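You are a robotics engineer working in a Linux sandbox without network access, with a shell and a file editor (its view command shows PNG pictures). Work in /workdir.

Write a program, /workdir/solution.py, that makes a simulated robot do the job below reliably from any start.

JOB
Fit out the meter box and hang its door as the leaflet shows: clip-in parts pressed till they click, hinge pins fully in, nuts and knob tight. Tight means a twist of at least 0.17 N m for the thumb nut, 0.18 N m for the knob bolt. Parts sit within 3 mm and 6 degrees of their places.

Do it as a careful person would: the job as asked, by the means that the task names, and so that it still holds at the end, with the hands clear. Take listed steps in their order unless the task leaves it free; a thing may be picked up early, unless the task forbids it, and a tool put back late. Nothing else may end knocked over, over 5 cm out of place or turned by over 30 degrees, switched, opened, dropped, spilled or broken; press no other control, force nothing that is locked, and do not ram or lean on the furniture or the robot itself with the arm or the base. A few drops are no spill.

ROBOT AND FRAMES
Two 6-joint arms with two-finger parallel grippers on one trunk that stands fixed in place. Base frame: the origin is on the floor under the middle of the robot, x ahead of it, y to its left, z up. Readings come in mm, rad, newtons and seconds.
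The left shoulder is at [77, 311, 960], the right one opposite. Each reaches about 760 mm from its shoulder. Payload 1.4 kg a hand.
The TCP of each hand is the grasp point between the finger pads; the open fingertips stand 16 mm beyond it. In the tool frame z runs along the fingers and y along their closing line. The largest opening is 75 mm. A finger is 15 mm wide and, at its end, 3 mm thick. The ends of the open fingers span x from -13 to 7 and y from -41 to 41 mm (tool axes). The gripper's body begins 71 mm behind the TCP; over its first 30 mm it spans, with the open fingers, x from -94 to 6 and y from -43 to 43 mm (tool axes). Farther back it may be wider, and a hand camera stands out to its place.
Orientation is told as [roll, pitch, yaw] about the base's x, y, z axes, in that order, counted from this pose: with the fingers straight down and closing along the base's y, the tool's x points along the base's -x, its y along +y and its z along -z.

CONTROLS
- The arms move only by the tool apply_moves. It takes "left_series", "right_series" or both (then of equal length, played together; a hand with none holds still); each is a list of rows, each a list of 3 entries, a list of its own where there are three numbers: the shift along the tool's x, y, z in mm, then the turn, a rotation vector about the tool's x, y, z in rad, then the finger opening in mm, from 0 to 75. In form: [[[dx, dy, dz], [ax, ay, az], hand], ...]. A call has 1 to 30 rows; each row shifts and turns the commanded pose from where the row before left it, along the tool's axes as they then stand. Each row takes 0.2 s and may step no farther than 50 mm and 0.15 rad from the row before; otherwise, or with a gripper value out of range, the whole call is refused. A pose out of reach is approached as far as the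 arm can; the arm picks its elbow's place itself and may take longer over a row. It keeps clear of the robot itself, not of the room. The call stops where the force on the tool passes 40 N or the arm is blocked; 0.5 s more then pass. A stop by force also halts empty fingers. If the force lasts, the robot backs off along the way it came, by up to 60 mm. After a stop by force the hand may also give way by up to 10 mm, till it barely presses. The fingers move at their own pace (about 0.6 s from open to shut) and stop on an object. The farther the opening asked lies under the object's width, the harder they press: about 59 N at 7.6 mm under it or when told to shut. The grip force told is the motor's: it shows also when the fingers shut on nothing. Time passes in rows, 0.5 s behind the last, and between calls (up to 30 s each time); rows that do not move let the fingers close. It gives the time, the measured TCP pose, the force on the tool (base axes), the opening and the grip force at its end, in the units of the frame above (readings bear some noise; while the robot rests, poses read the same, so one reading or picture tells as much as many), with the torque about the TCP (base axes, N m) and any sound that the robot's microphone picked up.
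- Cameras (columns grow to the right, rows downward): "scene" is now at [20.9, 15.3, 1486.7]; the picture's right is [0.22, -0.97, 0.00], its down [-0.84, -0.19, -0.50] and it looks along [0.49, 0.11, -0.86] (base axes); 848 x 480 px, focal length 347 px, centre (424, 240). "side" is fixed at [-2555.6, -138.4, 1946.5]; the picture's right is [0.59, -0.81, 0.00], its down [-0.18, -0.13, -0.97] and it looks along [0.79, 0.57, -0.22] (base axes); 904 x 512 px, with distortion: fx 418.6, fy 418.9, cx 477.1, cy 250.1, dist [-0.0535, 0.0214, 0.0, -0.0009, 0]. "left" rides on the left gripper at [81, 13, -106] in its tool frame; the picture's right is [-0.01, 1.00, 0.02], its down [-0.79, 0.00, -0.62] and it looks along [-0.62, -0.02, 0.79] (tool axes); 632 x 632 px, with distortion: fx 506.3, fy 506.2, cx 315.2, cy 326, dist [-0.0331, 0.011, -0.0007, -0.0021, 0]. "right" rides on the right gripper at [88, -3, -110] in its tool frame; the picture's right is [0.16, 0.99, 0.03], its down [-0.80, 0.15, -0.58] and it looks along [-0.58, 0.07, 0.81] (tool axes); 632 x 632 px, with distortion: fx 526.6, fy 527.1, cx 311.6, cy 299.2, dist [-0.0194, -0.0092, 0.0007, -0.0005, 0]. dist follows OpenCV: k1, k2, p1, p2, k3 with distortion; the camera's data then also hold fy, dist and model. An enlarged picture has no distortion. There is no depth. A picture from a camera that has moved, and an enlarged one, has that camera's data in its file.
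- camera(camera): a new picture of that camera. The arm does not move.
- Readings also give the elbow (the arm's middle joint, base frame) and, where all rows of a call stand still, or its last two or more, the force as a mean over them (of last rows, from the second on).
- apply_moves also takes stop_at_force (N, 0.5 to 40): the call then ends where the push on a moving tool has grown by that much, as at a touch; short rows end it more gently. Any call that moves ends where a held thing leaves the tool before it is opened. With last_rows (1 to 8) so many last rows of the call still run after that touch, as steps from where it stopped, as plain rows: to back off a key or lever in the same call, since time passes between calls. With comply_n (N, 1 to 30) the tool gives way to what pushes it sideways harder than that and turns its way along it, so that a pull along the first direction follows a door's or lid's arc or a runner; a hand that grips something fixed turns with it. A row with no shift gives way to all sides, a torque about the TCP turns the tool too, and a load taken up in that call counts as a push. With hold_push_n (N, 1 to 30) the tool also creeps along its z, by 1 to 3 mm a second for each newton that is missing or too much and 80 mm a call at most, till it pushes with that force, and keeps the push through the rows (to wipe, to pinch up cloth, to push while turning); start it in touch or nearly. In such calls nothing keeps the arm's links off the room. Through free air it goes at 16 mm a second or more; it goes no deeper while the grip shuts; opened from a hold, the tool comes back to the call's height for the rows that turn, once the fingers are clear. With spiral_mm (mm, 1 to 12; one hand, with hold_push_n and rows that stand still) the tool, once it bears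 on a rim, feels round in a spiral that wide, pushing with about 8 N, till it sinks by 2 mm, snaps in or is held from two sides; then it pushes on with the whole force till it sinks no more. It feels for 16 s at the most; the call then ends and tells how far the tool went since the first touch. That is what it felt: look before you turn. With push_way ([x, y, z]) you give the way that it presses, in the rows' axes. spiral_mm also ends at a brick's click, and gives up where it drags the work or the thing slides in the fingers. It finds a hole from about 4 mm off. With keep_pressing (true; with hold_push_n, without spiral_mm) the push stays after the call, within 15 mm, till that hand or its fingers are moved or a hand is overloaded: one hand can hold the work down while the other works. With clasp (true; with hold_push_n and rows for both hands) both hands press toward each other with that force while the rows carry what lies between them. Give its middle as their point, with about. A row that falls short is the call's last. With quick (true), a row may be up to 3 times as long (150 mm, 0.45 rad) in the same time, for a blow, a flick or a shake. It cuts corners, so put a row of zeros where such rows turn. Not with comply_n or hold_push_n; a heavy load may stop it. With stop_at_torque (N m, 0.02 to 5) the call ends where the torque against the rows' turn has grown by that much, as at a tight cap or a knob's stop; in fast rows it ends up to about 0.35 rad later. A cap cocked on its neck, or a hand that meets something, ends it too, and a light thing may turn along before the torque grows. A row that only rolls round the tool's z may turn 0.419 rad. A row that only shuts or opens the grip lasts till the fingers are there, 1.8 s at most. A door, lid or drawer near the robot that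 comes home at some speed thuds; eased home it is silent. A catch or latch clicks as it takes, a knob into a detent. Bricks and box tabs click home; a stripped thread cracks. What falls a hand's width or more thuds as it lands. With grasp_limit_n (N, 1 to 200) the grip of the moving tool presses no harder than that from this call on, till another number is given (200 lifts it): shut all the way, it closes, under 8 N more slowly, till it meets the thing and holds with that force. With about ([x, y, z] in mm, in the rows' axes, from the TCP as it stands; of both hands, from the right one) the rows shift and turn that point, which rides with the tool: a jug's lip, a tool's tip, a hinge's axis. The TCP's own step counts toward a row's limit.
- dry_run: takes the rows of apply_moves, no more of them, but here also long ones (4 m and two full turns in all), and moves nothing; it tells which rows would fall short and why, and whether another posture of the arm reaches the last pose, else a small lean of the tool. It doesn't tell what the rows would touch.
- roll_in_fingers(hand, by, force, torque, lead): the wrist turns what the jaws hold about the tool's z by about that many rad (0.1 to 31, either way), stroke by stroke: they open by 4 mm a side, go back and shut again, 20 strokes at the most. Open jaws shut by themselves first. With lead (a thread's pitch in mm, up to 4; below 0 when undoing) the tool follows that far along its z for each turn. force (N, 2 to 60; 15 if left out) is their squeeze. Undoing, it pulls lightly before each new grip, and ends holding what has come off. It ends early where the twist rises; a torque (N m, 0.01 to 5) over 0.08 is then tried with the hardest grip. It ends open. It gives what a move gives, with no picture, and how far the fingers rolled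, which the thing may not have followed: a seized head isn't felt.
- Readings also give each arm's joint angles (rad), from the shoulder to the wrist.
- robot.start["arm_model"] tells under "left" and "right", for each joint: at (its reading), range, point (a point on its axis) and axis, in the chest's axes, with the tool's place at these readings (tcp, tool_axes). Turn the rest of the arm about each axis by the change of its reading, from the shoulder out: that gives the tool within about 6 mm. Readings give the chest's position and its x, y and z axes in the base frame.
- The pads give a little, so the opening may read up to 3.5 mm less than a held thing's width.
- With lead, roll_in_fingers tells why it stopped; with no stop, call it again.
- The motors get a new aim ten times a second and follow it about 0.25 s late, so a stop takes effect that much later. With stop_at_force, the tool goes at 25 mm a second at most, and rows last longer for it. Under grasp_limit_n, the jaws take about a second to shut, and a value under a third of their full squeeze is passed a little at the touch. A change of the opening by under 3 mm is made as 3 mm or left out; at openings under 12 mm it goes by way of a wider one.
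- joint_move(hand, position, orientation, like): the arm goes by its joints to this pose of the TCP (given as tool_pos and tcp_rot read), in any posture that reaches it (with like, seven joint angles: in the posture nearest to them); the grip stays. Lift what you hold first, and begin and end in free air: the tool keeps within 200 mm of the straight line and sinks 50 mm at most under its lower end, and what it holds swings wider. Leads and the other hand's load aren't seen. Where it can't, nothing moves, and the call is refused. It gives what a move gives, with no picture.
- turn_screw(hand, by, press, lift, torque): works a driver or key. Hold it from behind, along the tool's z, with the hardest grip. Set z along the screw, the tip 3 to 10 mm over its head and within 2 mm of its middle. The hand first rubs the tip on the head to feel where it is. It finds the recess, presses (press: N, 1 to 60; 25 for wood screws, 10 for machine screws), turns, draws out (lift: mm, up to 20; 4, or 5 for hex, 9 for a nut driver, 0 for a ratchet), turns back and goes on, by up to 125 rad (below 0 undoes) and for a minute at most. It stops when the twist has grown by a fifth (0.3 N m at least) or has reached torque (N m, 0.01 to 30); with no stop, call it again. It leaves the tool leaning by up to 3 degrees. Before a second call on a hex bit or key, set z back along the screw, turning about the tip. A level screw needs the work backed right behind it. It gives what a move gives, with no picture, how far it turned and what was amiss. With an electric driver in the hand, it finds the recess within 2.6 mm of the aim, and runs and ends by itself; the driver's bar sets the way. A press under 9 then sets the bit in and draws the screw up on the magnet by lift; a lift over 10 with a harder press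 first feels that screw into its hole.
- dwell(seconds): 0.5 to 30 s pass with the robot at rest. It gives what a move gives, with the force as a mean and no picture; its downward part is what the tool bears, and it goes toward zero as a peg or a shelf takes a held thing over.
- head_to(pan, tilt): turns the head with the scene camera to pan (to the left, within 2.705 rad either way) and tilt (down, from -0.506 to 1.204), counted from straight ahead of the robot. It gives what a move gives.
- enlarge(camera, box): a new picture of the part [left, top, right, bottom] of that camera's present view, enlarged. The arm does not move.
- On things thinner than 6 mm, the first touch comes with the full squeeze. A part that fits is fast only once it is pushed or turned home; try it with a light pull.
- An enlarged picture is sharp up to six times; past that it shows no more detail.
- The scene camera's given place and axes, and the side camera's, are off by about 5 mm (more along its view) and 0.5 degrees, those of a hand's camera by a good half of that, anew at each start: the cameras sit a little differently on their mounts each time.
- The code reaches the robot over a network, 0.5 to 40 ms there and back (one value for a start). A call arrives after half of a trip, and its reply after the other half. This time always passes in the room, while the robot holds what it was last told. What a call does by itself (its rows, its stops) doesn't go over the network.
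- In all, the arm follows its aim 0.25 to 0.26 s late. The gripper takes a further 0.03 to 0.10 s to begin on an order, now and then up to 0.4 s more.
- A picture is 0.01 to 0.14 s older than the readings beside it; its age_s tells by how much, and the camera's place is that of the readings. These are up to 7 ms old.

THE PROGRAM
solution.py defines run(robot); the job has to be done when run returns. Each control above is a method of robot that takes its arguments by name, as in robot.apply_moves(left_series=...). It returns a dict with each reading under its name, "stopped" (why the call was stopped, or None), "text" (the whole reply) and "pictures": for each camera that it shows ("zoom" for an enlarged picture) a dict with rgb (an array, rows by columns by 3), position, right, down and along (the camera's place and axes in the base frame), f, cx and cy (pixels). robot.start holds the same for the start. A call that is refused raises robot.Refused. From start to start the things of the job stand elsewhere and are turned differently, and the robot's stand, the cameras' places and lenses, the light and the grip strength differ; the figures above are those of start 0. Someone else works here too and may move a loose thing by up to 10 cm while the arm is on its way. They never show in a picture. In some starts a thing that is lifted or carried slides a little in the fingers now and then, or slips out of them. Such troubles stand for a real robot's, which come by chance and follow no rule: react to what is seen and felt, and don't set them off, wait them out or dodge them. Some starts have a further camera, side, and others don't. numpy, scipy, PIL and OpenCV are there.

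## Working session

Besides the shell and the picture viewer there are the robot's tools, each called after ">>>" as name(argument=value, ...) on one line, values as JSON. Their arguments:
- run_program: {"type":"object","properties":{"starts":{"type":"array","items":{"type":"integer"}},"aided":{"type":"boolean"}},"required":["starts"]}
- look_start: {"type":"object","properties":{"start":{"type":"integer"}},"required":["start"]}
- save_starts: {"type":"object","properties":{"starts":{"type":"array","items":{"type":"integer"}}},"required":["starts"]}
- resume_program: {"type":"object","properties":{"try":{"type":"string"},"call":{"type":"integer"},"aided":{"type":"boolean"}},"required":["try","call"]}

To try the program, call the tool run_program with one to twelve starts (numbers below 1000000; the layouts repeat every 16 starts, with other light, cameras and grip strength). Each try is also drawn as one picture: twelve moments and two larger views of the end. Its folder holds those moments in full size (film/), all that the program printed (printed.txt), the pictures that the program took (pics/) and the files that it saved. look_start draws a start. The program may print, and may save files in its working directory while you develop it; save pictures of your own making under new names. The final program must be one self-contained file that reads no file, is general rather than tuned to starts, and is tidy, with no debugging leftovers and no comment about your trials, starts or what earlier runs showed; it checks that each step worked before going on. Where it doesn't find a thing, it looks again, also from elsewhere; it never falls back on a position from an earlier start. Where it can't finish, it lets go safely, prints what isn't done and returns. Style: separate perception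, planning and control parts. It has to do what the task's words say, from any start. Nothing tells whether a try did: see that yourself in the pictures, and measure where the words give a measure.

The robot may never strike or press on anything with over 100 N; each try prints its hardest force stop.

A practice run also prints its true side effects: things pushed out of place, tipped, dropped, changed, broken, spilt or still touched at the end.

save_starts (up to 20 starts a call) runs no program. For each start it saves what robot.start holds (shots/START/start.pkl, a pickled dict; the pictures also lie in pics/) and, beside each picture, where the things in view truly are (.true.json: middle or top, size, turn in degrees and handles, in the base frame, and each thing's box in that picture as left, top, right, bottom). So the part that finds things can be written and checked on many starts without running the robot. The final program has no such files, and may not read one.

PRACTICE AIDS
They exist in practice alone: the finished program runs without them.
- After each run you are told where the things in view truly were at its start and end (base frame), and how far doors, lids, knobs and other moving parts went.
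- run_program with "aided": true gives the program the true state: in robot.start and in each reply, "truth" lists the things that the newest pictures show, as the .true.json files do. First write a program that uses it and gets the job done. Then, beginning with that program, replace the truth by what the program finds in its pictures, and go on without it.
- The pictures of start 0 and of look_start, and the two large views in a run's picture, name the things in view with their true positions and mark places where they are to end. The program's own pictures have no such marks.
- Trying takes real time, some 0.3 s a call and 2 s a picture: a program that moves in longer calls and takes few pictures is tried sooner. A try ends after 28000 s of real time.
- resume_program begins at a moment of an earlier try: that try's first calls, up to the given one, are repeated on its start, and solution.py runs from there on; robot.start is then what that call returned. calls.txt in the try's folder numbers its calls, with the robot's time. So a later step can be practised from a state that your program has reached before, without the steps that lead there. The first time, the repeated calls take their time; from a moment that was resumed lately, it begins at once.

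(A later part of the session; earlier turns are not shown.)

```bash
cd /workdir && sed -n 1,265p src/b_solids.py
```

```text
# ======================================================================================
# Solid models: things are unions of convex pieces, with flat marks drawn on them.
# ======================================================================================

class Piece:
    """A convex solid between two polygons of equal corner count, counter-clockwise from above."""

    def __init__(self, foot, top, colour, smooth=False, bevel=0.0, weight=1.0):
        self.corners = np.vstack([foot, top]).astype(float)
        self.colour, self.smooth, self.bevel, self.weight = colour, smooth, bevel, weight
        n = self.sides = len(foot)
        self.faces = [[i, (i + 1) % n, n + (i + 1) % n, n + i] for i in range(n)]
        self.faces += [list(range(n - 1, -1, -1)), list(range(n, 2 * n))]
        areas = [cross(self.corners[f], np.roll(self.corners[f], -1, 0)).sum(0) for f in self.faces]
        centres = np.array([self.corners[f].mean(0) for f in self.faces])
        normals = unit(areas)
        normals *= np.sign(np.sum(normals * (centres - self.corners.mean(0)), 1))[:, None]
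        self.planes = np.column_stack([normals, -np.sum(normals * centres, 1)])

    def edges(self):
        """Each edge as its two corners, its two faces and whether it shows only in outline."""
        n = self.sides
        for i in range(n):
            j = (i + 1) % n
            yield i, j, i, n, False
            yield n + i, n + j, i, n + 1, False
            yield j, n + j, i, j, self.smooth

    def moved(self, t):
        corners = apply(t, self.corners)
        return Piece(corners[:self.sides], corners[self.sides:], self.colour, self.smooth, self.bevel, self.weight)


class Mark:
    """A label or a hole's mouth: a flat polygon, seen from the side on which it runs counter-clockwise."""

    def __init__(self, corners, colour, weight=1.0):
        self.corners, self.colour, self.weight = np.asarray(corners, float), colour, weight
        self.normal = unit(cross(self.corners, np.roll(self.corners, -1, 0)).sum(0))

    def moved(self, t):
        return Mark(apply(t, self.corners), self.colour, self.weight)


def span(extent):
    return (-extent / 2, extent / 2) if np.isscalar(extent) else tuple(sorted(extent))


def rectangle(x, y, z):
    (x0, x1), (y0, y1) = span(x), span(y)
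    return np.array([[x0, y0, z], [x1, y0, z], [x1, y1, z], [x0, y1, z]], float)


def circle(radius, z, at=(0, 0), sides=20):
    angle = (np.arange(sides) + 0.5) * 2 * math.pi / sides
    return np.column_stack([at[0] + radius * np.cos(angle), at[1] + radius * np.sin(angle), np.full(sides, z)])


def block(x, y, z, colour, **looks):
    """A cuboid; x and y are either a range or a width about zero."""
    return Piece(rectangle(x, y, z[0]), rectangle(x, y, z[1]), colour, **looks)


def drum(radius, z, colour, at=(0, 0), sides=20, smooth=True, **looks):
    """An upright cylinder or prism; with two radii, a cone's stump."""
    lower, upper = (radius, radius) if np.isscalar(radius) else radius
    return Piece(circle(lower, z[0], at, sides), circle(upper, z[1], at, sides), colour, smooth, **looks)


def fence(at, size, wall, z, colour, **looks):
    """Four walls round an opening of the given size."""
    (x0, x1), (y0, y1) = np.add(span(size[0]), at[0]), np.add(span(size[1]), at[1])
    return [block((x0 - wall, x1 + wall), (y0 - wall, y0), z, colour, **looks),
            block((x0 - wall, x1 + wall), (y1, y1 + wall), z, colour, **looks),
            block((x0 - wall, x0), (y0, y1), z, colour, **looks),
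            block((x1, x1 + wall), (y0, y1), z, colour, **looks)]


class Shape:
    """Pieces and marks, with points sampled along those of their edges that can be seen."""

    def __init__(self, items, spacing=2.0):
        self.pieces = [item for item in items if isinstance(item, Piece)]
        self.marks = [item for item in items if isinstance(item, Mark)]
        self.planes = np.vstack([p.planes for p in self.pieces])
        self.first_plane = np.cumsum([0] + [len(p.planes) for p in self.pieces])[:-1]
        self.corners = np.vstack([item.corners for item in self.pieces + self.marks])
        self.low, self.high = self.corners.min(0), self.corners.max(0)
        self.middle = (self.low + self.high) / 2
        self.centroid = np.average([p.corners.mean(0) for p in self.pieces], 0,
                                   [np.ptp(p.corners, axis=0).prod() for p in self.pieces])
        self.radius = float(np.linalg.norm(self.corners - self.middle, axis=1).max())
        if spacing:
            self._sample_edges(spacing)

    def distances(self, points):
        """Signed distance (a lower bound) from each point to each piece."""
        heights = points @ self.planes[:, :3].T + self.planes[:, 3]
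        return np.maximum.reduceat(heights, self.first_plane, axis=-1)

    def blocks(self, points, eye):
        """Which of the points the shape hides from the eye."""
        hidden = np.zeros(len(points), bool)
        offset = self.middle - points
        ahead = np.maximum(np.sum(offset * unit(eye - points), 1), 0)
        near = np.flatnonzero(np.sum(offset ** 2, 1) - ahead ** 2 < self.radius ** 2 + 1)
        if len(near):
            start = (self.planes[:, :3] @ points[near].T + (self.planes[:, 3:] + 0.02)).astype(np.float32)
            climb = (self.planes[:, :3] @ eye + self.planes[:, 3]).astype(np.float32)[:, None] - start
            meet = -start / np.where(np.abs(climb) < 1e-6, np.float32(1e-6), climb)
            enter, leave = meet * (climb < 0), np.where(climb < 0, np.float32(1), meet)
            for piece, first in zip(self.pieces, self.first_plane):
                own = slice(first, first + len(piece.planes))
                hidden[near] |= np.maximum(enter[own].max(0), 0) < np.minimum(leave[own].min(0), 1)
        return hidden

    def _sample_edges(self, spacing):
        rows, first = [], 0
        for item in self.pieces + self.marks:
            n = len(item.corners)
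            if isinstance(item, Mark):
                edges = [(i, (i + 1) % n, item.normal, item.normal, False, 0.0) for i in range(n)]
            else:
                edges = [(a, b, item.planes[f, :3], item.planes[g, :3], smooth, item.bevel)
                         for a, b, f, g, smooth in item.edges()]
            for a, b, normal_a, normal_b, smooth, bevel in edges:
                length = norm(item.corners[a] - item.corners[b])
                count = max(1, round(length / spacing))
                weight = item.weight * min(1.0, 2 * length / spacing)
                rows += [(first + a, first + b, (k + 0.5) / count, *normal_a, *normal_b, smooth, bevel, weight)
                         for k in range(count) if weight and bevel < length * min(k + 0.5, count - k - 0.5) / count]
            first += n
        rows = np.array(rows, float)
        ends, share = rows[:, :2].astype(int), rows[:, 2:3]
        points = self.corners[ends[:, 0]] * (1 - share) + self.corners[ends[:, 1]] * share
        keep, creases = self._real_edges(points, rows[:, 3:6], rows[:, 6:9])
        self.ends, self.share, self.points = ends[keep], share[keep], points[keep]
        self.tangents = unit(self.corners[self.ends[:, 1]] - self.corners[self.ends[:, 0]])
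        self.normal_a, self.normal_b = rows[keep, 3:6], rows[keep, 6:9]
        self.smooth, self.bevel, self.weight = rows[keep, 9] > 0, rows[keep, 10], rows[keep, 11]
        self.crease = creases[keep]

    def _real_edges(self, points, normal_a, normal_b):
        """Drops edges that are buried, or that only join flush faces of one colour; flags inside corners."""
        cosine = np.sum(normal_a * normal_b, 1, keepdims=True)
        along_a, along_b = unit(cosine * normal_a - normal_b), unit(cosine * normal_b - normal_a)
        colours = np.array([p.colour for p in self.pieces] + [""])

        def colour_at(offset):
            distances = self.distances(points + offset)
            return colours[np.where(distances.min(1) < 0, distances.argmin(1), -1)]

        own = colour_at(-0.03 * (normal_a + normal_b))
        on_a, on_b = colour_at(0.1 * along_a + 0.01 * normal_a), colour_at(0.1 * along_b + 0.01 * normal_b)
        covered = (on_a != "")[:, None]
        beyond, outward = np.where(covered, -along_b, -along_a), np.where(covered, normal_b, normal_a)
        under, over = colour_at(0.1 * beyond - 0.01 * outward), colour_at(0.1 * beyond + 0.01 * outward)
        joint = (on_a != "") != (on_b != "")
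        mark = cosine[:, 0] > 0.9999
        keep = mark | ~((on_a != "") & (on_b != "") | joint & (under == own) & (over == ""))
        return keep, joint & (over != "") & ~mark


class Body:
    """A shape at a pose and scale."""

    def __init__(self, shape, place, scale=1.0):
        self.shape, self.pose, self.scale = shape, place, scale

    def at(self, place):
        return Body(self.shape, place, self.scale)

    def world(self, points):
        return apply(self.pose, np.asarray(points, float) * self.scale)

    def place(self, local):
        """The pose in the room of a pose given in the shape's own measures."""
        return pose(self.world(local[:3, 3]), self.pose[:3, :3] @ local[:3, :3])

    def local(self, points):
        return (np.asarray(points, float) - self.pose[:3, 3]) @ self.pose[:3, :3] / self.scale

    @property
    def middle(self):
        return self.world(self.shape.middle)

    @property
    def radius(self):
        return self.shape.radius * self.scale

    @property
    def corners(self):
        return self.world(self.shape.corners)

    def distance(self, points):
        return self.shape.distances(self.local(points)).min(-1) * self.scale

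    def hides(self, points, eye):
        return self.shape.blocks(self.local(points), self.local(eye))

    def visible_edges(self, eye, limit=math.inf):
        """Indices, positions and weights of the edge samples that show from the eye."""
        s = self.shape
        eye = self.local(eye)
        rays = unit(eye - s.points)
        face_a, face_b = np.sum(rays * s.normal_a, 1), np.sum(rays * s.normal_b, 1)
        outline = ((face_a > 0) != (face_b > 0)) & ~s.crease
        index = np.flatnonzero(np.where(s.smooth, outline, np.maximum(face_a, face_b) > 0.03))
        index = index[thin_out(len(index), limit)]
        index = index[~s.blocks(s.points[index], eye)]
        both = s.normal_a[index] + s.normal_b[index]
        across = unit(cross(rays[index], s.tangents[index]))
        across *= np.sign(np.sum(across * both, 1))[:, None]
        bulge = np.where(outline[index, None], across, unit(both)) - both
        points = s.points[index] + (s.bevel * ~s.crease)[index, None] * bulge
        soft = (s.bevel[index] > 0) & ~outline[index]
        return index, self.world(points), s.weight[index] * np.where(soft | s.crease[index], 0.4, 1.0)



def paint(canvas, points, value):
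    """Fills the convex outline of some points, given in pixels."""
    outline = cv2.convexHull(np.rint(np.clip(points, -1e4, 1e4) * 8).astype(np.int32))
    cv2.fillConvexPoly(canvas, outline, value, cv2.LINE_4, 3)


def layers(bodies, marks=False):
    """The bodies' pieces with their corners in the room, the lowest first."""
    items = [(item, body.world(item.corners)) for body in bodies
             for item in body.shape.pieces + (body.shape.marks if marks else [])]
    return sorted(items, key=lambda pair: round(pair[1][:, 2].max() + 0.5 * isinstance(pair[0], Mark), 2))


class Relief:
    """The height of whatever is uppermost, on a millimetre grid over the bench; `void` is the gap in front of it."""

    CORNER, SIZE = np.array([100, -800]), (900, 1700)

    def __init__(self, bench, void, bodies):
        self.bench = bench
        heights = np.zeros(self.SIZE, np.int16)
        paint(heights, (void[:, :2] - self.CORNER)[:, ::-1], -1000)
        for _, corners in layers(bodies):
            paint(heights, (corners[:, :2] - self.CORNER)[:, ::-1], round(10 * (corners[:, 2].max() - bench)))
        self._grown = {0: heights}

    def grown(self, margin):
        """The heights with everything widened (or narrowed) by a whole number of millimetres."""
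        if margin not in self._grown:
            nearest = max(m for m in self._grown if 0 <= m <= max(margin, 0))
            change, steps = cv2.dilate if margin > 0 else cv2.erode, abs(margin - nearest)
            square = round(0.41 * abs(margin)) - round(0.41 * nearest)
            cross = cv2.getStructuringElement(cv2.MORPH_CROSS, (3, 3))
            self._grown[margin] = change(change(self._grown[nearest], None, iterations=square), cross,
                                         iterations=steps - square)
        return self._grown[margin]

    def cells(self, points):
        row = np.clip(points[..., 0] + (0.5 - self.CORNER[0]), 0, self.SIZE[0] - 1).astype(np.int32)
        column = np.clip(points[..., 1] + (0.5 - self.CORNER[1]), 0, self.SIZE[1] - 1).astype(np.int32)
        return row * self.SIZE[1] + column

    def height(self, points, margin=0):
        return self.bench + self.grown(margin).ravel()[self.cells(np.asarray(points))] / 10
```

```bash
cd /workdir && cat src/a_geometry.py && cat src/h_control.py
```

```text
"""Fits out the meter box and hangs its door.

Perception fits solid models of the kit to the edges in the cameras' pictures, which also calibrates the arms.
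Planning picks grasps, places to regrasp and ways through the air. Control moves the soft arms, fits the parts
in the leaflet's order, checks each step and recovers from trouble.
"""

import collections
import contextlib
import copy
import functools
import itertools
import math
import re

import cv2
import numpy as np
from scipy import ndimage

# ======================================================================================
# Geometry.  Lengths are in mm, angles in rad; a pose is a 4 x 4 matrix.
# ======================================================================================

X, Y, Z = np.eye(3)
DEG = math.pi / 180


def norm(v):
    return float(np.linalg.norm(v))


def unit(v):
    v = np.asarray(v, float)
    return v / np.sqrt((v * v).sum(-1, keepdims=True) + 1e-24)


def cross(a, b):
    a, b = np.asarray(a, float), np.asarray(b, float)
    return a[..., [1, 2, 0]] * b[..., [2, 0, 1]] - a[..., [2, 0, 1]] * b[..., [1, 2, 0]]


def wrap(angle, period=2 * math.pi):
    return (angle + period / 2) % period - period / 2


def rot(vector):
    """Rotation matrix of a rotation vector."""
    return cv2.Rodrigues(np.asarray(vector, float))[0]


def spin(axis, angles):
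    """Rotation matrices about a unit axis, for one angle or a stack of them."""
    k, angles = cross(np.eye(3), axis), np.asarray(angles)[..., None, None]
    return np.eye(3) + np.sin(angles) * k + (1 - np.cos(angles)) * (k @ k)


def rotvec(matrix):
    """Rotation vector of a rotation matrix."""
    m = np.asarray(matrix, float)[:3, :3]
    v = np.array([m[2, 1] - m[1, 2], m[0, 2] - m[2, 0], m[1, 0] - m[0, 1]]) / 2
    sine, cosine = norm(v), (np.trace(m) - 1) / 2
    if cosine < -0.999:
        axis = unit((m + m.T - 2 * cosine * np.eye(3))[np.argmax(np.diag(m))])
        return axis * math.copysign(math.atan2(sine, cosine), axis @ v)
    return v if sine < 1e-9 else v * math.atan2(sine, cosine) / sine


def pose(position=(0, 0, 0), rotation=None):
    t = np.eye(4)
    t[:3, 3] = position
    if rotation is not None:
        t[:3, :3] = rotation
    return t


def inverse(t):
    return pose(-t[:3, :3].T @ t[:3, 3], t[:3, :3].T)


def apply(t, points):
    return np.asarray(points, float) @ t[:3, :3].T + t[:3, 3]


def shifted(t, offset):
    """The pose moved by an offset given in the outer frame."""
    return pose(t[:3, 3] + offset, t[:3, :3])


def turned(t, vector, about):
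    """The pose turned by a rotation vector about a point, both in the outer frame."""
    r = rot(vector)
    return pose(about + r @ (t[:3, 3] - about), r @ t[:3, :3])


def blend(a, b, share):
    turn = rotvec(a[:3, :3].T @ b[:3, :3])
    return pose(a[:3, 3] + share * (b[:3, 3] - a[:3, 3]), a[:3, :3] @ rot(share * turn))


def gap(a, b):
    """Distance and angle between two poses."""
    return norm(a[:3, 3] - b[:3, 3]), norm(rotvec(a[:3, :3].T @ b[:3, :3]))


def yaw_of(t):
    return math.atan2(t[1, 0], t[0, 0])


def swing(a, b):
    """The smallest rotation that takes direction a to direction b."""
    a, b = unit(a), unit(b)
    axis = cross(a, b)
    if norm(axis) < 1e-9 and a @ b < 0:
        return rot(math.pi * unit(cross(a, X if abs(a[0]) < 0.9 else Y)))
    return rot(unit(axis) * math.atan2(norm(axis), a @ b))


def frame(y_axis, z_axis):
    """Rotation with the given z axis and a y axis as near as can be to the given one."""
    z = unit(z_axis)
    x = unit(cross(y_axis, z))
    return np.column_stack([x, cross(z, x), z])


# ======================================================================================
# Arm kinematics.  Joints are counted alike for both arms, as the right one reads them.
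# ======================================================================================

HANDS = ("left", "right")
TOOL_DOWN = np.diag([-1.0, 1.0, -1.0])
ARM_BASE = {"left": np.array([60.0, 300.0, 960.0]), "right": np.array([60.0, -300.0, 960.0])}
SHOULDER_OUT, UPPER_ARM, FOREARM, WRIST_LINK = 20.0, 264.0, 252.24, 74.0
FOREARM_BEND, LEAST_BEND = 0.2402, 0.12
TCP_FROM_WRIST = np.array([44.0, 0.0, 166.3])
JOINT_LOW = np.array([-2.58, -1.535, 0.035, -1.535, -1.535, -2.059])
JOINT_HIGH = np.array([2.58, 2.059, 3.054, 1.535, 1.535, 2.059])
STIFFNESS = np.array([80e3, 80e3, 80e3, 10e3, 10e3, 10e3])
HAND_WEIGHT, HAND_MIDDLE = 8.8, (-39.0, 0.0, -96.0)
DECK_EDGE, DECK_BERTHS = (165.0, 845.0), (58.0, 48.0, 29.0)


def friction(joints):
    """How far each joint's command has to lead before the joint moves."""
    return np.array([0.28, 0.52 + 0.62 * abs(math.sin(joints[1])), 0.35, 0.35, 0.42, 0.34]) * DEG


def sweep(turns):
    """About how far the gripper's outermost points go with these turns of the joints."""
    return norm(turns * [500, 450, 300, 220, 180, 200])


class Chain:
    """An arm's links on a base; `offset` is how far its joints truly stand beyond their readings."""

    def __init__(self, base, offset=np.zeros(6), camera=(88, 0, -110)):
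        self.base, self.offset, self.camera = base, offset, camera

    def frames(self, q):
        """For a posture, or a stack of them: a point on each joint's axis, these axes, and the tool's pose."""
        q1, q2, q3, q4, q5, q6 = np.moveaxis(q, -1, 0)
        plane = self.base[:3, :3] @ spin(Z, q1)
        upper, fore, wrist = plane @ spin(Y, [q2, q2 + q3 - FOREARM_BEND, q2 + q3 + q4])
        hand, (out, side, up) = wrist @ spin(X, q5) @ spin(Z, q6), np.moveaxis(plane, -1, 0)
        links = 0 * up, SHOULDER_OUT * out, UPPER_ARM * upper @ Z, FOREARM * fore @ Z, WRIST_LINK * wrist @ Z, 0 * up
        points, tool = self.base[:3, 3] + np.cumsum(np.stack(links, -2), -2), np.zeros(q1.shape + (4, 4))
        tool[..., :3, :3], tool[..., :3, 3], tool[..., 3, 3] = hand, points[..., -1, :] + hand @ TCP_FROM_WRIST, 1
        return points, np.stack([up, side, side, side, wrist @ X, hand @ Z], -2), tool

    def deck_room(self, q):
        """How much nearer to its deck the robot, which goes by the readings, lets the wrist's motors and the camera come."""
        points, _, tool = self.frames(q - self.offset)
        points[..., 5, :] = tool[..., :3, :3] @ self.camera + tool[..., :3, 3]
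        beyond = points[..., 3:, ::2] - DECK_EDGE
        return (np.linalg.norm(np.maximum(beyond, 0), axis=-1) + np.minimum(beyond.max(-1), 0) - DECK_BERTHS).min(-1)

    def forward(self, q):
        return self.frames(q)[2]

    def torques(self, q, force, at):
        """The joints' torques that exert a force at a point, which is given in the tool's frame."""
        points, axes, tool = self.frames(q)
        return cross(axes, apply(tool, at) - points) @ force

    def solve(self, tools):
        """Joints for a stack of tool poses, and their margin to the joints' limits (rad), to full stretch or the deck (dm)."""
        tools = inverse(self.base) @ np.asarray(tools)
        r = tools[..., :3, :3]
        wrist = tools[..., :3, 3] - r @ TCP_FROM_WRIST
        q1 = np.arctan2(wrist[..., 1], wrist[..., 0])
        c, s = np.cos(q1)[..., None], np.sin(q1)[..., None]
        out, side = c * r[..., 0, :] + s * r[..., 1, :], c * r[..., 1, :] - s * r[..., 0, :]
        pitch = wrap(np.arctan2(out[..., 2], r[..., 2, 2]) - 2.0) + 2.0
        q5 = -np.arcsin(np.clip(side[..., 2], -1, 1))
        q6 = np.arctan2(side[..., 0], side[..., 1])
        far = np.hypot(wrist[..., 0], wrist[..., 1]) - SHOULDER_OUT - WRIST_LINK * np.sin(pitch)
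        high = wrist[..., 2] - WRIST_LINK * np.cos(pitch)
        cosine = (far ** 2 + high ** 2 - UPPER_ARM ** 2 - FOREARM ** 2) / (2 * UPPER_ARM * FOREARM)
        bend = np.arccos(np.clip(cosine, -1, 1))
        q2 = np.arctan2(far, high) - np.arctan2(FOREARM * np.sin(bend), UPPER_ARM + FOREARM * np.cos(bend))
        q3 = bend + FOREARM_BEND
        q = np.stack([q1, q2, q3, pitch - q2 - q3, q5, q6], -1)
        slack = (UPPER_ARM + FOREARM) * math.cos((LEAST_BEND + max(self.offset[2], 0)) / 2) - np.hypot(far, high)
        low, high = JOINT_LOW + np.maximum(self.offset, 0), JOINT_HIGH + np.minimum(self.offset, 0)
        margin = np.array(np.minimum(np.minimum(q - low, high - q).min(-1), slack / 100))
        near = (margin > 0) & (wrist[..., 0] < 300)
        if near.any():
            margin[near] = np.minimum(margin[near], self.deck_room(q[near]) / 100)
        return q, margin

    def outward(self, point):
        return unit((point - self.base[:3, 3]) * [1, 1, 0])

    def reach_for(self, tool):
        """Joints for a tool pose, leaning the tool outward about its TCP if it is out of reach."""
        side, leans = cross(self.outward(tool[:3, 3]), Z), np.arange(0, 0.7, 0.02)
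        joints, margins = self.solve([turned(tool, lean * side, tool[:3, 3]) for lean in leans])
        return np.clip(joints[np.argmax(np.minimum(margins, 0.1) - 0.05 * leans)], JOINT_LOW + 0.05, JOINT_HIGH - 0.05)


AS_READ = {hand: Chain(pose(ARM_BASE[hand])) for hand in HANDS}


def pose_from_reading(position, angles):
    roll, pitch, yaw = angles
    return pose(position, rot(yaw * Z) @ rot(pitch * Y) @ rot(roll * X) @ TOOL_DOWN)


def angles_of(tool):
    r = tool[:3, :3] @ TOOL_DOWN
    return [math.atan2(r[2, 1], r[2, 2]), -math.asin(np.clip(r[2, 0], -1, 1)), math.atan2(r[1, 0], r[0, 0])]



# ======================================================================================
# Control, part 1: moving the soft arms.  Each joint acts as a spring with friction, so the
# commanded pose is set ahead of the wanted one by what friction, load and push will take.
# ======================================================================================

Waypoint = collections.namedtuple("Waypoint", "joints torques")


def eased(count):
    """Shares of a way, one for each row, that start and end gently."""
    t = np.arange(1, count + 1) / count
    return t - 0.85 * np.sin(2 * math.pi * t) / (2 * math.pi)


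def hitch(reply):
    """Why a call was stopped or fell short, if it did."""
    return reply["stopped"] or next((line for line in reply["text"].splitlines() if "out of reach" in line), None)


class Arm:
    def __init__(self, robot, hand, calibration):
        self.robot, self.hand, self.calibration = robot, hand, calibration
        self.command, self.calls, self.clicked = None, 0, False
        self.note(robot.start)
        self.opening = min(self.width, 75.0)
        self.target, self.torques = self.joints, np.zeros(6)
        self.part, self.load, self.pinched, self.weight, self.grip = None, None, None, 0.0, 0.0

    def note(self, reply):
        """Takes this arm's readings from a reply; after a stop the commanded pose is no longer known."""
        read = pose_from_reading(reply[self.hand + "_tool_pos"], reply[self.hand + "_tcp_rot"])
        self.calls += 1
        if self.command is None or hitch(reply):
            self.command, self.calls = read, math.inf
        self.note_pose(read)
        self.width, self.twist = reply[self.hand + "_gripper_width"], reply[self.hand + "_wrist_torque"][2]
        self.angles = list(reply[self.hand + "_joint angles"])
        self.listen(reply)

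    def listen(self, reply):
        """A clip-in part snaps as it goes home, and pops if it comes out again."""
        for sound in re.findall(r"\b(?:snap|pop)\b", " ".join(re.findall("heard.*", reply["text"]))):
            self.clicked = sound == "snap"

    def note_pose(self, read):
        reading, aim = AS_READ[self.hand].solve([read, self.command])[0]
        self.posture = Posture(reading, aim - reading)

    @property
    def chain(self):
        return self.calibration.chain(self.hand)

    @property
    def joints(self):
        return self.posture.reading + self.calibration.error(self.hand, self.posture)

    @property
    def tool(self):
        return self.chain.forward(self.joints)

    @property
    def held(self):
        return self.load.at(self.tool @ self.load.pose)

    def take(self, part, place):
        """Notes that a part now rides in the fingers, at a pose in the tool's frame."""
        self.weight, self.grip, self.clicked = part.kind.weight * part.body.scale ** 3, self.width, False
        self.part, self.load, part.body = part, part.body.at(place), None
        self.pinched = apply(inverse(place), PAD_MIDDLE)

    def drop(self):
        self.part.trace, self.part.hunch, self.part.elusive = self.held, None, True
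        part, self.part, self.load, self.weight = self.part, None, None, 0.0
        self.target, self.torques = self.joints, np.zeros(6)
        return part

    def get_in_step(self, only_if_lost=False):
        """Sets the commanded pose anew, in free air, if it is lost or its reckoning may have drifted."""
        if self.calls == math.inf or self.calls > 12 and not only_if_lost:
            with contextlib.suppress(self.robot.Refused):
                reply = self.robot.joint_move(hand=self.hand, position=self.command[:3, 3].tolist(),
                                              orientation=angles_of(self.command), like=self.angles)
                self.calls = 0
                self.note(reply)
            self.target, self.torques = self.joints, np.zeros(6)

    def burden(self, joints):
        """The torques that it takes to bear the load."""
        return self.chain.torques(joints, self.weight * Z, self.load.middle) if self.part else 0.0

    def rows(self, waypoints):
        """The rows of apply_moves that lead through the waypoints."""
        rows, chain, reached = [], AS_READ[self.hand], self.joints
        heading = np.clip(self.posture.lead / friction(reached), -1, 1)
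        error, last = reached - self.posture.reading, chain.solve(self.command)[0]
        for joints, torques in waypoints:
            moving = np.abs(joints - reached) > 0.05 * DEG
            heading, reached = np.where(moving, np.sign(joints - reached), heading), np.where(moving, joints, reached)
            lead = heading * friction(joints) + (torques + self.burden(joints)) / STIFFNESS
            error = self.calibration.error(self.hand, Posture(joints - error, lead))
            aim = np.clip(joints - error + lead, JOINT_LOW + 0.02, JOINT_HIGH - 0.02)
            aim[2] = max(aim[2], FOREARM_BEND + LEAST_BEND)
            distance, angle = gap(self.command, chain.forward(aim))
            count = 1 + int(max(distance / 46, angle / 0.138))
            for step in range(1, count + 1):
                change = inverse(self.command) @ chain.forward(last + (aim - last) * step / count)
                shift, turn = change[:3, 3].round(1), rotvec(change).round(3)
                rows.append([shift.tolist(), turn.tolist(), self.opening])
                self.command = self.command @ pose(shift, rot(turn))
            last, self.target, self.torques = aim, joints, torques
        return rows

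    def waypoint(self, tool, force=(0, 0, 0), at=None):
        """The tool at a pose, exerting a force at a point (else at the TCP)."""
        joints, margin = self.chain.solve(tool)
        if margin < 0:
            raise Trouble("a pose is out of reach")
        return Waypoint(joints, self.chain.torques(joints, force, 0 * Z if at is None else apply(inverse(tool), at)))

    def line(self, goal, *push, speed=40.0, start=None):
        """Waypoints straight to a tool pose, building up a push on the way (see `waypoint`)."""
        start, end = start or Waypoint(self.target, self.torques), self.waypoint(goal, *push)
        first = self.chain.forward(start.joints)
        distance, angle = gap(first, goal)
        strain = np.abs((end.torques - start.torques) / STIFFNESS).max()
        shares = eased(min(2 + int(max(distance, 150 * angle, 200 * strain) / (0.2 * speed)), 26))
        joints = self.chain.solve([blend(first, goal, share) for share in shares])[0]
        return [Waypoint(q, start.torques + share * (end.torques - start.torques)) for q, share in zip(joints, shares)]

    def arc(self, tool, about, angle, force=(0, 0, 0)):
        """Waypoints that turn the tool about an upright axis, exerting a force there."""
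        shares = eased(2 + int(abs(angle) / 0.2))
        return [self.waypoint(turned(tool, share * angle * Z, about), force, about) for share in shares]

    def follow(self, path):
        drive({self: path + path[-1:]})

    def glide(self, goal, *push, **options):
        self.follow(self.line(goal, *push, **options))

    def home_in(self, goal, tolerance, back=Z):
        """Goes to a pose. Each landing scatters, so one that is off is made anew from a little way back."""
        aim = goal
        self.glide(aim, speed=25)
        for attempt in range(5):
            miss = (self.tool - goal)[:3, 3]
            if norm(miss) > tolerance * (1 + 0.15 * attempt):
                aim = shifted(aim, -miss.clip(-4, 4) / (attempt + 1.7))
                path = self.line(shifted(aim, 9 * back))
                self.follow(path + self.line(aim, speed=15, start=path[-1]))

    def fly(self, corners):
        """Goes through joint postures at a steady pace."""
        lengths = np.cumsum([0] + [sweep(b - a) + 1e-6 for a, b in zip(corners, corners[1:])])
        marks = np.union1d(lengths[1:], lengths[-1] * eased(3 + int(lengths[-1] / (25 if self.weight > 1 else 36))))
        path = np.column_stack([np.interp(marks, lengths, column) for column in np.transpose(corners)])
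        self.calibration.wander(self.hand, lengths[-1])
        drive({self: [Waypoint(joints, np.zeros(6)) for joints in path]})

    def rise(self, height):
        self.fly([self.target, self.chain.reach_for(lifted(self.tool, height))])

    def set_fingers(self, opening):
        self.opening = float(np.clip(opening, 0, 75))
        reply = self.robot.apply_moves(**{self.hand + "_series": self.rest(2)})
        self.note(reply)
        self.get_in_step(only_if_lost=True)
        if reply["stopped"]:
            raise Trouble(reply["stopped"])

    def rest(self, count):
        return [[[0, 0, 0], [0, 0, 0], self.opening]] * count


def drive(paths):
    """Takes one arm, or both together, through waypoints."""
    series, robot = {arm: arm.rows(path) for arm, path in paths.items()}, next(iter(paths)).robot
    count = max(len(rows) for rows in series.values())
    series = {arm.hand + "_series": rows + arm.rest(count - len(rows)) for arm, rows in series.items()}
    for first in range(0, count, 30):
        reply = robot.apply_moves(**{name: rows[first:first + 30] for name, rows in series.items()})
        for arm in paths:
            arm.note(reply)
            if hitch(reply):
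                arm.target, arm.torques = arm.joints, np.zeros(6)
        if hitch(reply):
            raise Trouble(hitch(reply))
```

```bash
cd /workdir && cat src/f_world.py && sed -n 95,113p src/f_calibration.py && sed -n 238,272p src/d_fitting.py; for f in src/*.py; do echo $f; head -3 $f | cat -A | cut -c1-40; tail -2 $f | cat -A | cut -c1-50; done; grep -n "\.ends\|\.share" src/*.py
```

```text
# ======================================================================================
# Perception, part 4: the state of the bench.
# ======================================================================================

HEAD_PAN, HEAD_TILT, TILE = 0.08, 0.92, np.array([159, 90])
SURE, LIKELY, POSSIBLE = 0.2, 0.1, -0.03
KIT = ((DOOR, 1), (FUSE_BOARD, 1), (METER, 1), (WINDOW, 1), (KNOB, 1), (SWITCH, 1), (COVER, 1), (CARRIER, 3), (LINK, 1),
       (CABLE_GROMMET, 2), (EARTH_GROMMET, 1), (NUT, 2), (PIN, 2))


class Trouble(Exception):
    """Something was not found, or an action did not come out as it should."""


class Stuck(Trouble):
    """A part could not be lifted."""


class Part:
    """One part of the kit: where it is (None while that is not known) and the step that has fitted it, if any.

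    It is `elusive` from a fall or a vain look on, till it is seen from close by. `trace` is where it was last known
    to be, `blanks` are the spots where it was then sought in vain, and `hunch` is the best doubtful guess at it.
    """

    def __init__(self, kind):
        self.kind, self.failed_grasps, self.elusive, self.blanks = kind, [], False, []
        self.body = self.fitted = self.trace = self.hunch = None

    def lose(self):
        self.body, self.trace, self.hunch = None, self.trace if self.elusive else self.body, None

    def settle(self, body):
        self.body, self.elusive, self.blanks = body, False, []

    def doubt(self, body):
        """How much it speaks against a guess that it lies far from the trace, or at a blank."""
        far = ramp(norm((body.middle - self.trace.middle)[:2]), 130, 350) if self.trace else 0
        return 0.15 * far + 0.15 * sum(norm(body.middle - blank) < 20 for blank in self.blanks)


def jig_of(box):
    """The box, and the board and the pins' rack that it is joined to."""
    return [box, Body(BOARD, box.pose, box.scale), Body(RACK_SHAPE, box.pose, box.scale)]


def fit_jig(view, box, across, along, lean, turn):
    """Fits the jig to a view, given the doubts across and along the line of sight and about the level and upright axes."""
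    doubt = spread([across, across, along], 0, frame(Y, box.middle - view.eye)) + spread(0, [lean, lean, turn])
    return align([view], jig_of(box), doubt, limit=1200)


def guess_box(view):
    """Where the box most likely stands in a view of the whole bench."""
    places = itertools.product(range(450, 771, 80), range(-240, 321, 80), range(-105, -74, 5))
    hits = [slide(view, Body(BOX, pose((x, y, 765), rot(Z * yaw * DEG)), 0.96), 14) for x, y, yaw in places]
    boxes = [box.at(shifted(box.pose, farther * unit(box.middle - view.eye)))
             for _, box in sorted(hits, key=lambda hit: -hit[0])[:6] for farther in (-50, -25, 0, 25, 50)]
    fit, box = max(((fit_jig(view, box, 5, 14, 0.01, 0.04), box) for box in boxes), key=lambda pair: pair[0].score)
    return box.at(fit.motion @ box.pose)


class World:
    """Keeps track of the box on its board and of the parts, by the head's and the hands' cameras."""

    def __init__(self, robot):
        self.robot, self.parts, self.home, self.greys = robot, [], None, {}
        start = robot.start
        self.calibration = Calibration({
            hand: inverse(pose_from_reading(start[hand + "_tool_pos"], start[hand + "_tcp_rot"]))
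            @ camera_pose(start["pictures"][hand]) for hand in HANDS})

    @property
    def box(self):
        return self.calibration.box

    @property
    def jig(self):
        return jig_of(self.box)

    def bodies(self, *without):
        return self.jig + [part.body for part in self.parts if part.body and part not in without]

    def relief(self, *without):
        return bench_relief(self.home, self.bodies(*without))

    def whole_view(self):
        return View(self.robot.camera(camera="scene")["pictures"]["scene"])

    def scene_view(self, points):
        """A sharp view from the head of the region round some points."""
        pixels = self.overview.project(points)
        low, high = np.clip([pixels.min(0) - 6, pixels.max(0) + 6], 0, self.overview.size)
        counts = np.maximum(np.ceil((high - low) / (TILE - 1)), 1).astype(int)
        first = np.clip((low + high - counts * (TILE - 1)) / 2, 0, None).astype(int)
        corners = [np.minimum(first + index * (TILE - 1), self.overview.size - TILE) for index in np.ndindex(*counts)]
        tiles = [self.robot.enlarge(camera="scene", box=[*c.tolist(), *(c + TILE).tolist()]) for c in corners]
        return View(stitch([tile["pictures"]["zoom"] for tile in tiles]), self.calibration.mount("scene"))

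    def hand_view(self, arm):
        reply = self.robot.camera(camera=arm.hand)
        picture = reply["pictures"][arm.hand]
        arm.listen(reply)
        arm.note_pose(camera_pose(picture) @ inverse(self.calibration.mounts[arm.hand]))
        view = View(picture, arm.tool @ self.calibration.mount(arm.hand))
        view.blockers = [Body(gripper_shape(round(arm.width)), arm.tool)] + ([arm.held] if arm.part else [])
        return view

    def find_box(self):
        """Turns the head to the bench and finds the box."""
        for pan, tilt in ((0, 0), (0.12, -0.05), (-0.12, 0.05)):
            self.robot.head_to(pan=HEAD_PAN + pan, tilt=HEAD_TILT + tilt)
            view = self.overview = self.whole_view()
            self.calibration.mounts["scene"] = view.pose
            box = self.calibration.box = guess_box(view)
            sharp = self.scene_view(self.jig[1].corners)
            box = box.at(fit_jig(sharp.reduced(2), box, 1.5, 5, 0.008, 0.004).motion @ box.pose)
            fit = fit_jig(sharp, box, 2, 2, 0.004, 0.004)
            if fit.score > 0.3:
                twist = pose_twist(fit.motion @ box.pose @ inverse(self.box.pose), fit.pivot)
                fit = Fit(twist, fit.pivot, fit.score, fit.information, fit.samples)
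                return self.calibration.learn(self._among_jig("scene"), sharp, fit, spread(0.3, 0.001))
        raise Trouble("the box was not found")

    def _among_jig(self, camera, arm=None):
        """A function that gives a camera's pose among the jig's bodies as they now stand, by the filter's state."""
        then = self.box

        def place():
            now, eye = self.box, (arm.tool if arm else np.eye(4)) @ self.calibration.mount(camera)
            return then.place(pose(now.local(eye[:3, 3]), now.pose[:3, :3].T @ eye[:3, :3]))

        return place

    def sight_fingers(self, arm, view):
        """Learns from the empty fingers' outline how the camera sits on the hand."""
        view = copy.copy(view)
        view.pose, view.blockers = self.calibration.mount(arm.hand), []
        return self.calibration.observe(lambda: self.calibration.mount(arm.hand), view,
                                        [Body(gripper_shape(round(arm.width, 1)), np.eye(4))], np.zeros(3),
                                        spread(0.3, 0.01), 0.35)

    def sight(self, arm, view, pivot, least=0.3):
        """Learns from the things in a hand's view where the hand is. Tells whether they were recognised."""
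        self.calibration.wander(arm.hand, 30)
        camera = self._among_jig(arm.hand, arm)
        view.move_to(camera())
        firm, loose = self._firm_and_loose()
        return self.calibration.observe(camera, view, firm, pivot, spread(0.15, 0.001), least, loose).score >= least

    def sight_part(self, arm, view, part):
        """Corrects a lying part's place, and the hand's height over it, from a view. Tells whether it was there."""
        body, near = part.body, [other for other in self.bodies(part) if other.distance(part.body.middle) < 200]
        turn = min(3.0 / body.radius, 0.1)
        doubt, least = spread([2.2, 2.2, 0.5], [0.25 * turn, 0.25 * turn, 0.8 * turn]), part.kind.least_score
        eye = view.pose
        fit = self.calibration.observe(self._among_jig(arm.hand, arm), view, [body], body.middle, doubt, least, near)
        if fit.score >= least:
            twist = pose_twist(view.pose @ inverse(eye) @ fit.motion, body.middle)
            twist = np.linalg.solve(fit.information + np.linalg.inv(doubt @ doubt.T), fit.information @ twist)
            part.body = body.at(twist_pose(twist, body.middle) @ body.pose)
        return fit.score >= least

    def sight_depth(self, view, part, axis=Z):
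        """Corrects how deep a part sits in its seat. Tells whether it is seen there, or None if the seat is hidden."""
        doubt = spread([0.8, 0.8, 2.5], [0.005, 0.005, 0.22 if part.kind.round else 0.005], frame(X + Y, axis))
        fit = align([view], [part.body], doubt, None, self.bodies(part))
        if fit.samples < 25:
            return None
        if fit.score > part.kind.least_score:
            part.body = part.body.at(shifted(part.body.pose, axis * (fit.twist[:3] @ axis)))
        return fit.score > part.kind.least_score

    def sight_load(self, arm, view, doubt):
        """Corrects how a part sits in the fingers: by about the doubt, or farther if it has plainly slid.

        Tells whether the view, as far as it shows the part, agrees.
        """
        tool, held, least = arm.tool, arm.held, arm.part.kind.least_score
        view = copy.copy(view)
        view.blockers = view.blockers[:1]

        def fit_within(shift):
            across = spread([shift, min(shift, 0.6), 0.15 * shift ** 2], 0, frame(tool[:3, 1], held.middle - view.eye))
            pivoting = min(shift / (400 if arm.part.kind is PIN else min(held.radius, 22)), 0.12)
            turn = spread(0, np.minimum(pivoting * np.array([0.5, 1, 0.5]), [0.012, 1, 0.012]), tool)
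            return align([view], [held], across + turn, apply(tool, PAD_MIDDLE), self.bodies(), 200)

        near, far = fit_within(doubt), fit_within(4.0)
        fit = near if near.score > max(least, far.score - (0.2 if doubt < 1 else 0.12)) else far
        if fit.score > least and near.samples > 40:
            place = inverse(tool) @ fit.motion @ held.pose
            aside = apply(place, arm.pinched)[1]
            arm.load = held.at(shifted(place, (np.clip(aside, -1, 1) - aside) * Y))
        return fit.score > least or near.samples <= 40

    def take_stock(self):
        """Fixes the box's place as known and finds all the parts."""
        self.calibration.settle("box", "scene")
        box = self.home = self.box
        self.overview.pose = self.calibration.mount("scene")
        self.parts = [Part(kind) for kind, count in KIT for _ in range(count)]
        for part, place in zip((part for part in self.parts if part.kind in (KNOB, PIN)), (KNOB_IN_RACK, *PINS_IN_RACK)):
            part.body = Body(part.kind.shape, box.place(place), box.scale)
        self.survey()

    def move_jig(self, motion):
        """Notes that the board has slid, with all that is on it."""
        self.calibration.box = self.box.at(motion @ self.box.pose)
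        for part in self.parts:
            part.body = part.body and part.body.at(motion @ part.body.pose)

    def track_jig(self, doubt=3.0):
        """Finds from the head how far the board has slid, unless a large part that has fallen hides the box."""
        def found(share):
            firm, loose = self._firm_and_loose()
            level = spread([share, min(share, 15), 0], [0, 0, min(share, 20) / 250])
            fit = (align_widely(view, firm, level, self.box.middle, loose) if share > 5
                   else align([view], firm, level, self.box.middle, loose, limit=1200))
            if fit.score > 0.3:
                self.move_jig(twist_pose(fit.twist * [1, 1, 0, 0, 0, 1], fit.pivot))
            return fit.score > 0.3

        for doubt in (doubt, 50.0):
            view = self.scene_view(self.jig[1].corners if doubt > 5 else self.box.corners)
            if found(doubt) and (doubt <= 5 or found(2.0)):
                return
        if all(part.body for part in self.parts if part.kind.large):
            raise Trouble("the box is not seen where it should be")

    def _firm_and_loose(self):
        return (self.jig + [part.body for part in self.parts if part.body and part.fitted],
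                [part.body for part in self.parts if part.body and not part.fitted])

    def finder(self, view, camera):
        return Finder(view, self.box, self.home, self.greys[camera])

    def note_grey(self, view, camera):
        """Notes, from a view of the empty box, how steel looks to a camera."""
        pixels = view.project(self.box.world(np.random.default_rng(0).uniform(BOX.low, BOX.high, (400, 3))))
        seen = view.shows(pixels)
        for body in view.blockers:
            seen &= ~body.hides(view.at_height(pixels, self.box.pose[2, 3]), view.eye)
        if camera not in self.greys and seen.sum() > 100:
            self.greys[camera] = np.median(view.rgb[tuple(pixels[seen, ::-1].astype(int).T)], axis=0)

    def survey(self):
        """Looks over the whole bench for the parts whose place is not known, or that have left it."""
        area = rectangle(2 * BENCH_HALF, (BENCH_FRONT - 10, BOARD_Y[1] + 70), BOARD_TOP)
        view = self.scene_view(np.vstack([self.box.world(area), self.home.world(area)]))
        self.note_grey(view, "scene")
        finder, earlier = self.finder(view, "scene"), collections.defaultdict(list)
        for part in self.parts:
            if part.body and not part.fitted:
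                guess = finder.recheck(part.kind, part.body, self.bodies(part))
                part.body = guess.body
                if guess.score < part.kind.least_score + SURE:
                    part.lose()
                    earlier[part.kind].append(guess)
        for margin in (SURE, POSSIBLE):
            self.find_missing(finder, margin, earlier)

    def find_missing(self, finder, margin=LIKELY, earlier=None):
        """Takes the guesses for missing parts whose score lies by a margin over the least one."""
        for kind in dict.fromkeys(part.kind for part in self.parts if not part.body):
            missing = [part for part in self.parts if part.kind is kind and not part.body]
            ground = self.relief(*(part for part in self.parts if not (part.fitted or part.kind.large)))
            guesses = finder.find(kind, missing, self.bodies(), ground, earlier[kind] if earlier else ())
            for part, guess in zip(sorted(missing, key=lambda part: part.elusive), guesses):
                if guess.score > kind.least_score + (max(margin, LIKELY) if part.elusive else margin):
                    part.body = guess.body
                elif guess.score > (part.hunch.score if part.hunch else 0.1):
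                    part.hunch = guess
            self.state = before + gain @ (fit.twist - expected + slopes @ (self.state - before))
        keep = np.eye(len(before)) - gain @ slopes
        self.covariance = keep @ self.covariance @ keep.T + gain @ noise @ gain.T
        view.move_to(camera())

    def observe(self, camera, view, bodies, pivot, noise, least, blockers=()):
        """Fits the bodies to the view and, if the score is at least `least`, learns from that. Gives the fit.

        A large correction that rests on few edges is not believed.
        """
        slopes = self._slopes(camera, view, pivot)[1]
        doubt = 1.5 * np.linalg.cholesky(slopes @ self.covariance @ slopes.T + noise @ noise.T)
        wide = norm(doubt[:3]) > 12
        fit = align_widely(view, bodies, doubt, pivot, blockers) if wide else align([view], bodies, doubt, pivot, blockers)
        if fit.samples < 150 and norm(fit.twist[:3]) > 6.5:
            fit.score = 0.0
        if fit.score >= least:
            self.learn(camera, view, fit, noise)
        return fit
        state += step
    information = slopes.T @ (slopes * agreement[:, None]) * min(1.0, 60 / weights.sum())
    return Fit(uncertainty @ state, pivot, float(agreement.sum() / weights.sum()), information, len(weights))


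def align_widely(view, bodies, uncertainty, pivot, blockers=()):
    """`align` for a large uncertainty: first on a reduced picture, from several starting places."""
    random, coarse = np.random.default_rng(0), view.reduced(2)
    best, best_score = np.eye(4), -1.0
    for attempt in range(10):
        start = twist_pose(uncertainty @ random.standard_normal(uncertainty.shape[1]) * 0.5 * (attempt > 0), pivot)
        for share in (0.7, 0.25):
            fit = align([coarse], [body.at(start @ body.pose) for body in bodies], share * uncertainty, pivot, blockers, 300)
            start = fit.motion @ start
        if fit.score > best_score:
            best, best_score = start, fit.score
        if best_score > 0.5:
            break
    fit = align([view], [body.at(best @ body.pose) for body in bodies], spread(2.0, 0.008), apply(best, pivot), blockers)
    return Fit(pose_twist(fit.motion @ best, pivot), pivot, fit.score, fit.information, fit.samples)


def slide(view, body, reach):
    """Slides a body level, by up to `reach` pixels, to where its edges agree best: the score and the body."""
    index, points, weights = body.visible_edges(view.eye, 160)
    pixels = view.project(points)
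    along = view.project(points + 0.1 * body.shape.tangents[index] @ body.pose[:3, :3].T) - pixels
    direction = np.rint(np.arctan2(along[:, 0], -along[:, 1]) * DIRECTIONS / math.pi).astype(int) % DIRECTIONS
    inside = view.shows(pixels, reach)
    column, row = np.rint(pixels[inside] - reach).astype(int).T
    windows = np.lib.stride_tricks.sliding_window_view(view.edge_maps, (2 * reach + 1,) * 2, (1, 2))
    scores = np.tensordot(weights[inside].astype(np.float32), windows[direction[inside], row, column], 1)
    shift = np.array(np.unravel_index(scores.argmax(), scores.shape))[::-1] - reach
    middle = view.at_height(view.project(body.middle) + shift, body.middle[2])
    return float(scores.max() / weights.sum()), body.at(shifted(body.pose, middle - body.middle))
src/a_geometry.py
"""Fits out the meter box and hangs its 
$
Perception fits solid models of the kit 
    return [math.atan2(r[2, 1], r[2, 2]), -math.as
$
src/b_solids.py
$
# ======================================
# Solid models: things are unions of con
    def height(self, points, margin=0):$
        return self.bench + self.grown(margin).rav
src/c_models.py
$
# ======================================
# The kit's parts at full size (a kit is
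    balls += [(*(np.array([-15, 0, camera[2]]) * (
    return np.array(balls, float)$
src/d_fitting.py
$
# ======================================
# Perception, part 1: fitting solid mode
    middle = view.at_height(view.project(body.midd
    return float(scores.max() / weights.sum()), bo
src/e_recognise.py
$
$
# ======================================
        own = silhouette(self.coarse, [body])$
        return np.count_nonzero(own & silhouette(s
src/f_calibration.py
$
$
# ======================================
            self.learn(camera, view, fit, noise)$
        return fit$
src/f_world.py
$
$
# ======================================
                elif guess.score > (part.hunch.sco
                    part.hunch = guess$
src/g_planning.py
$
$
# ======================================
        chosen.append(joints[distances.min(1).argm
    return chosen$
src/h_control.py
$
$
# ======================================
        if hitch(reply):$
            raise Trouble(hitch(reply))$
src/i_handling.py
$
$
# ======================================
    square = turned(found, rotvec(swing(found[:3, 
    return shifted(square, -middle[1] * Y)$
src/j_job.py
$
$
# ======================================
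    except Trouble as trouble:$
        print(f"The board is not back in its place
src/b_solids.py:138:        self.ends, self.share, self.points = ends[keep], share[keep], points[keep]
src/b_solids.py:139:        self.tangents = unit(self.corners[self.ends[:, 1]] - self.corners[self.ends[:, 0]])
```

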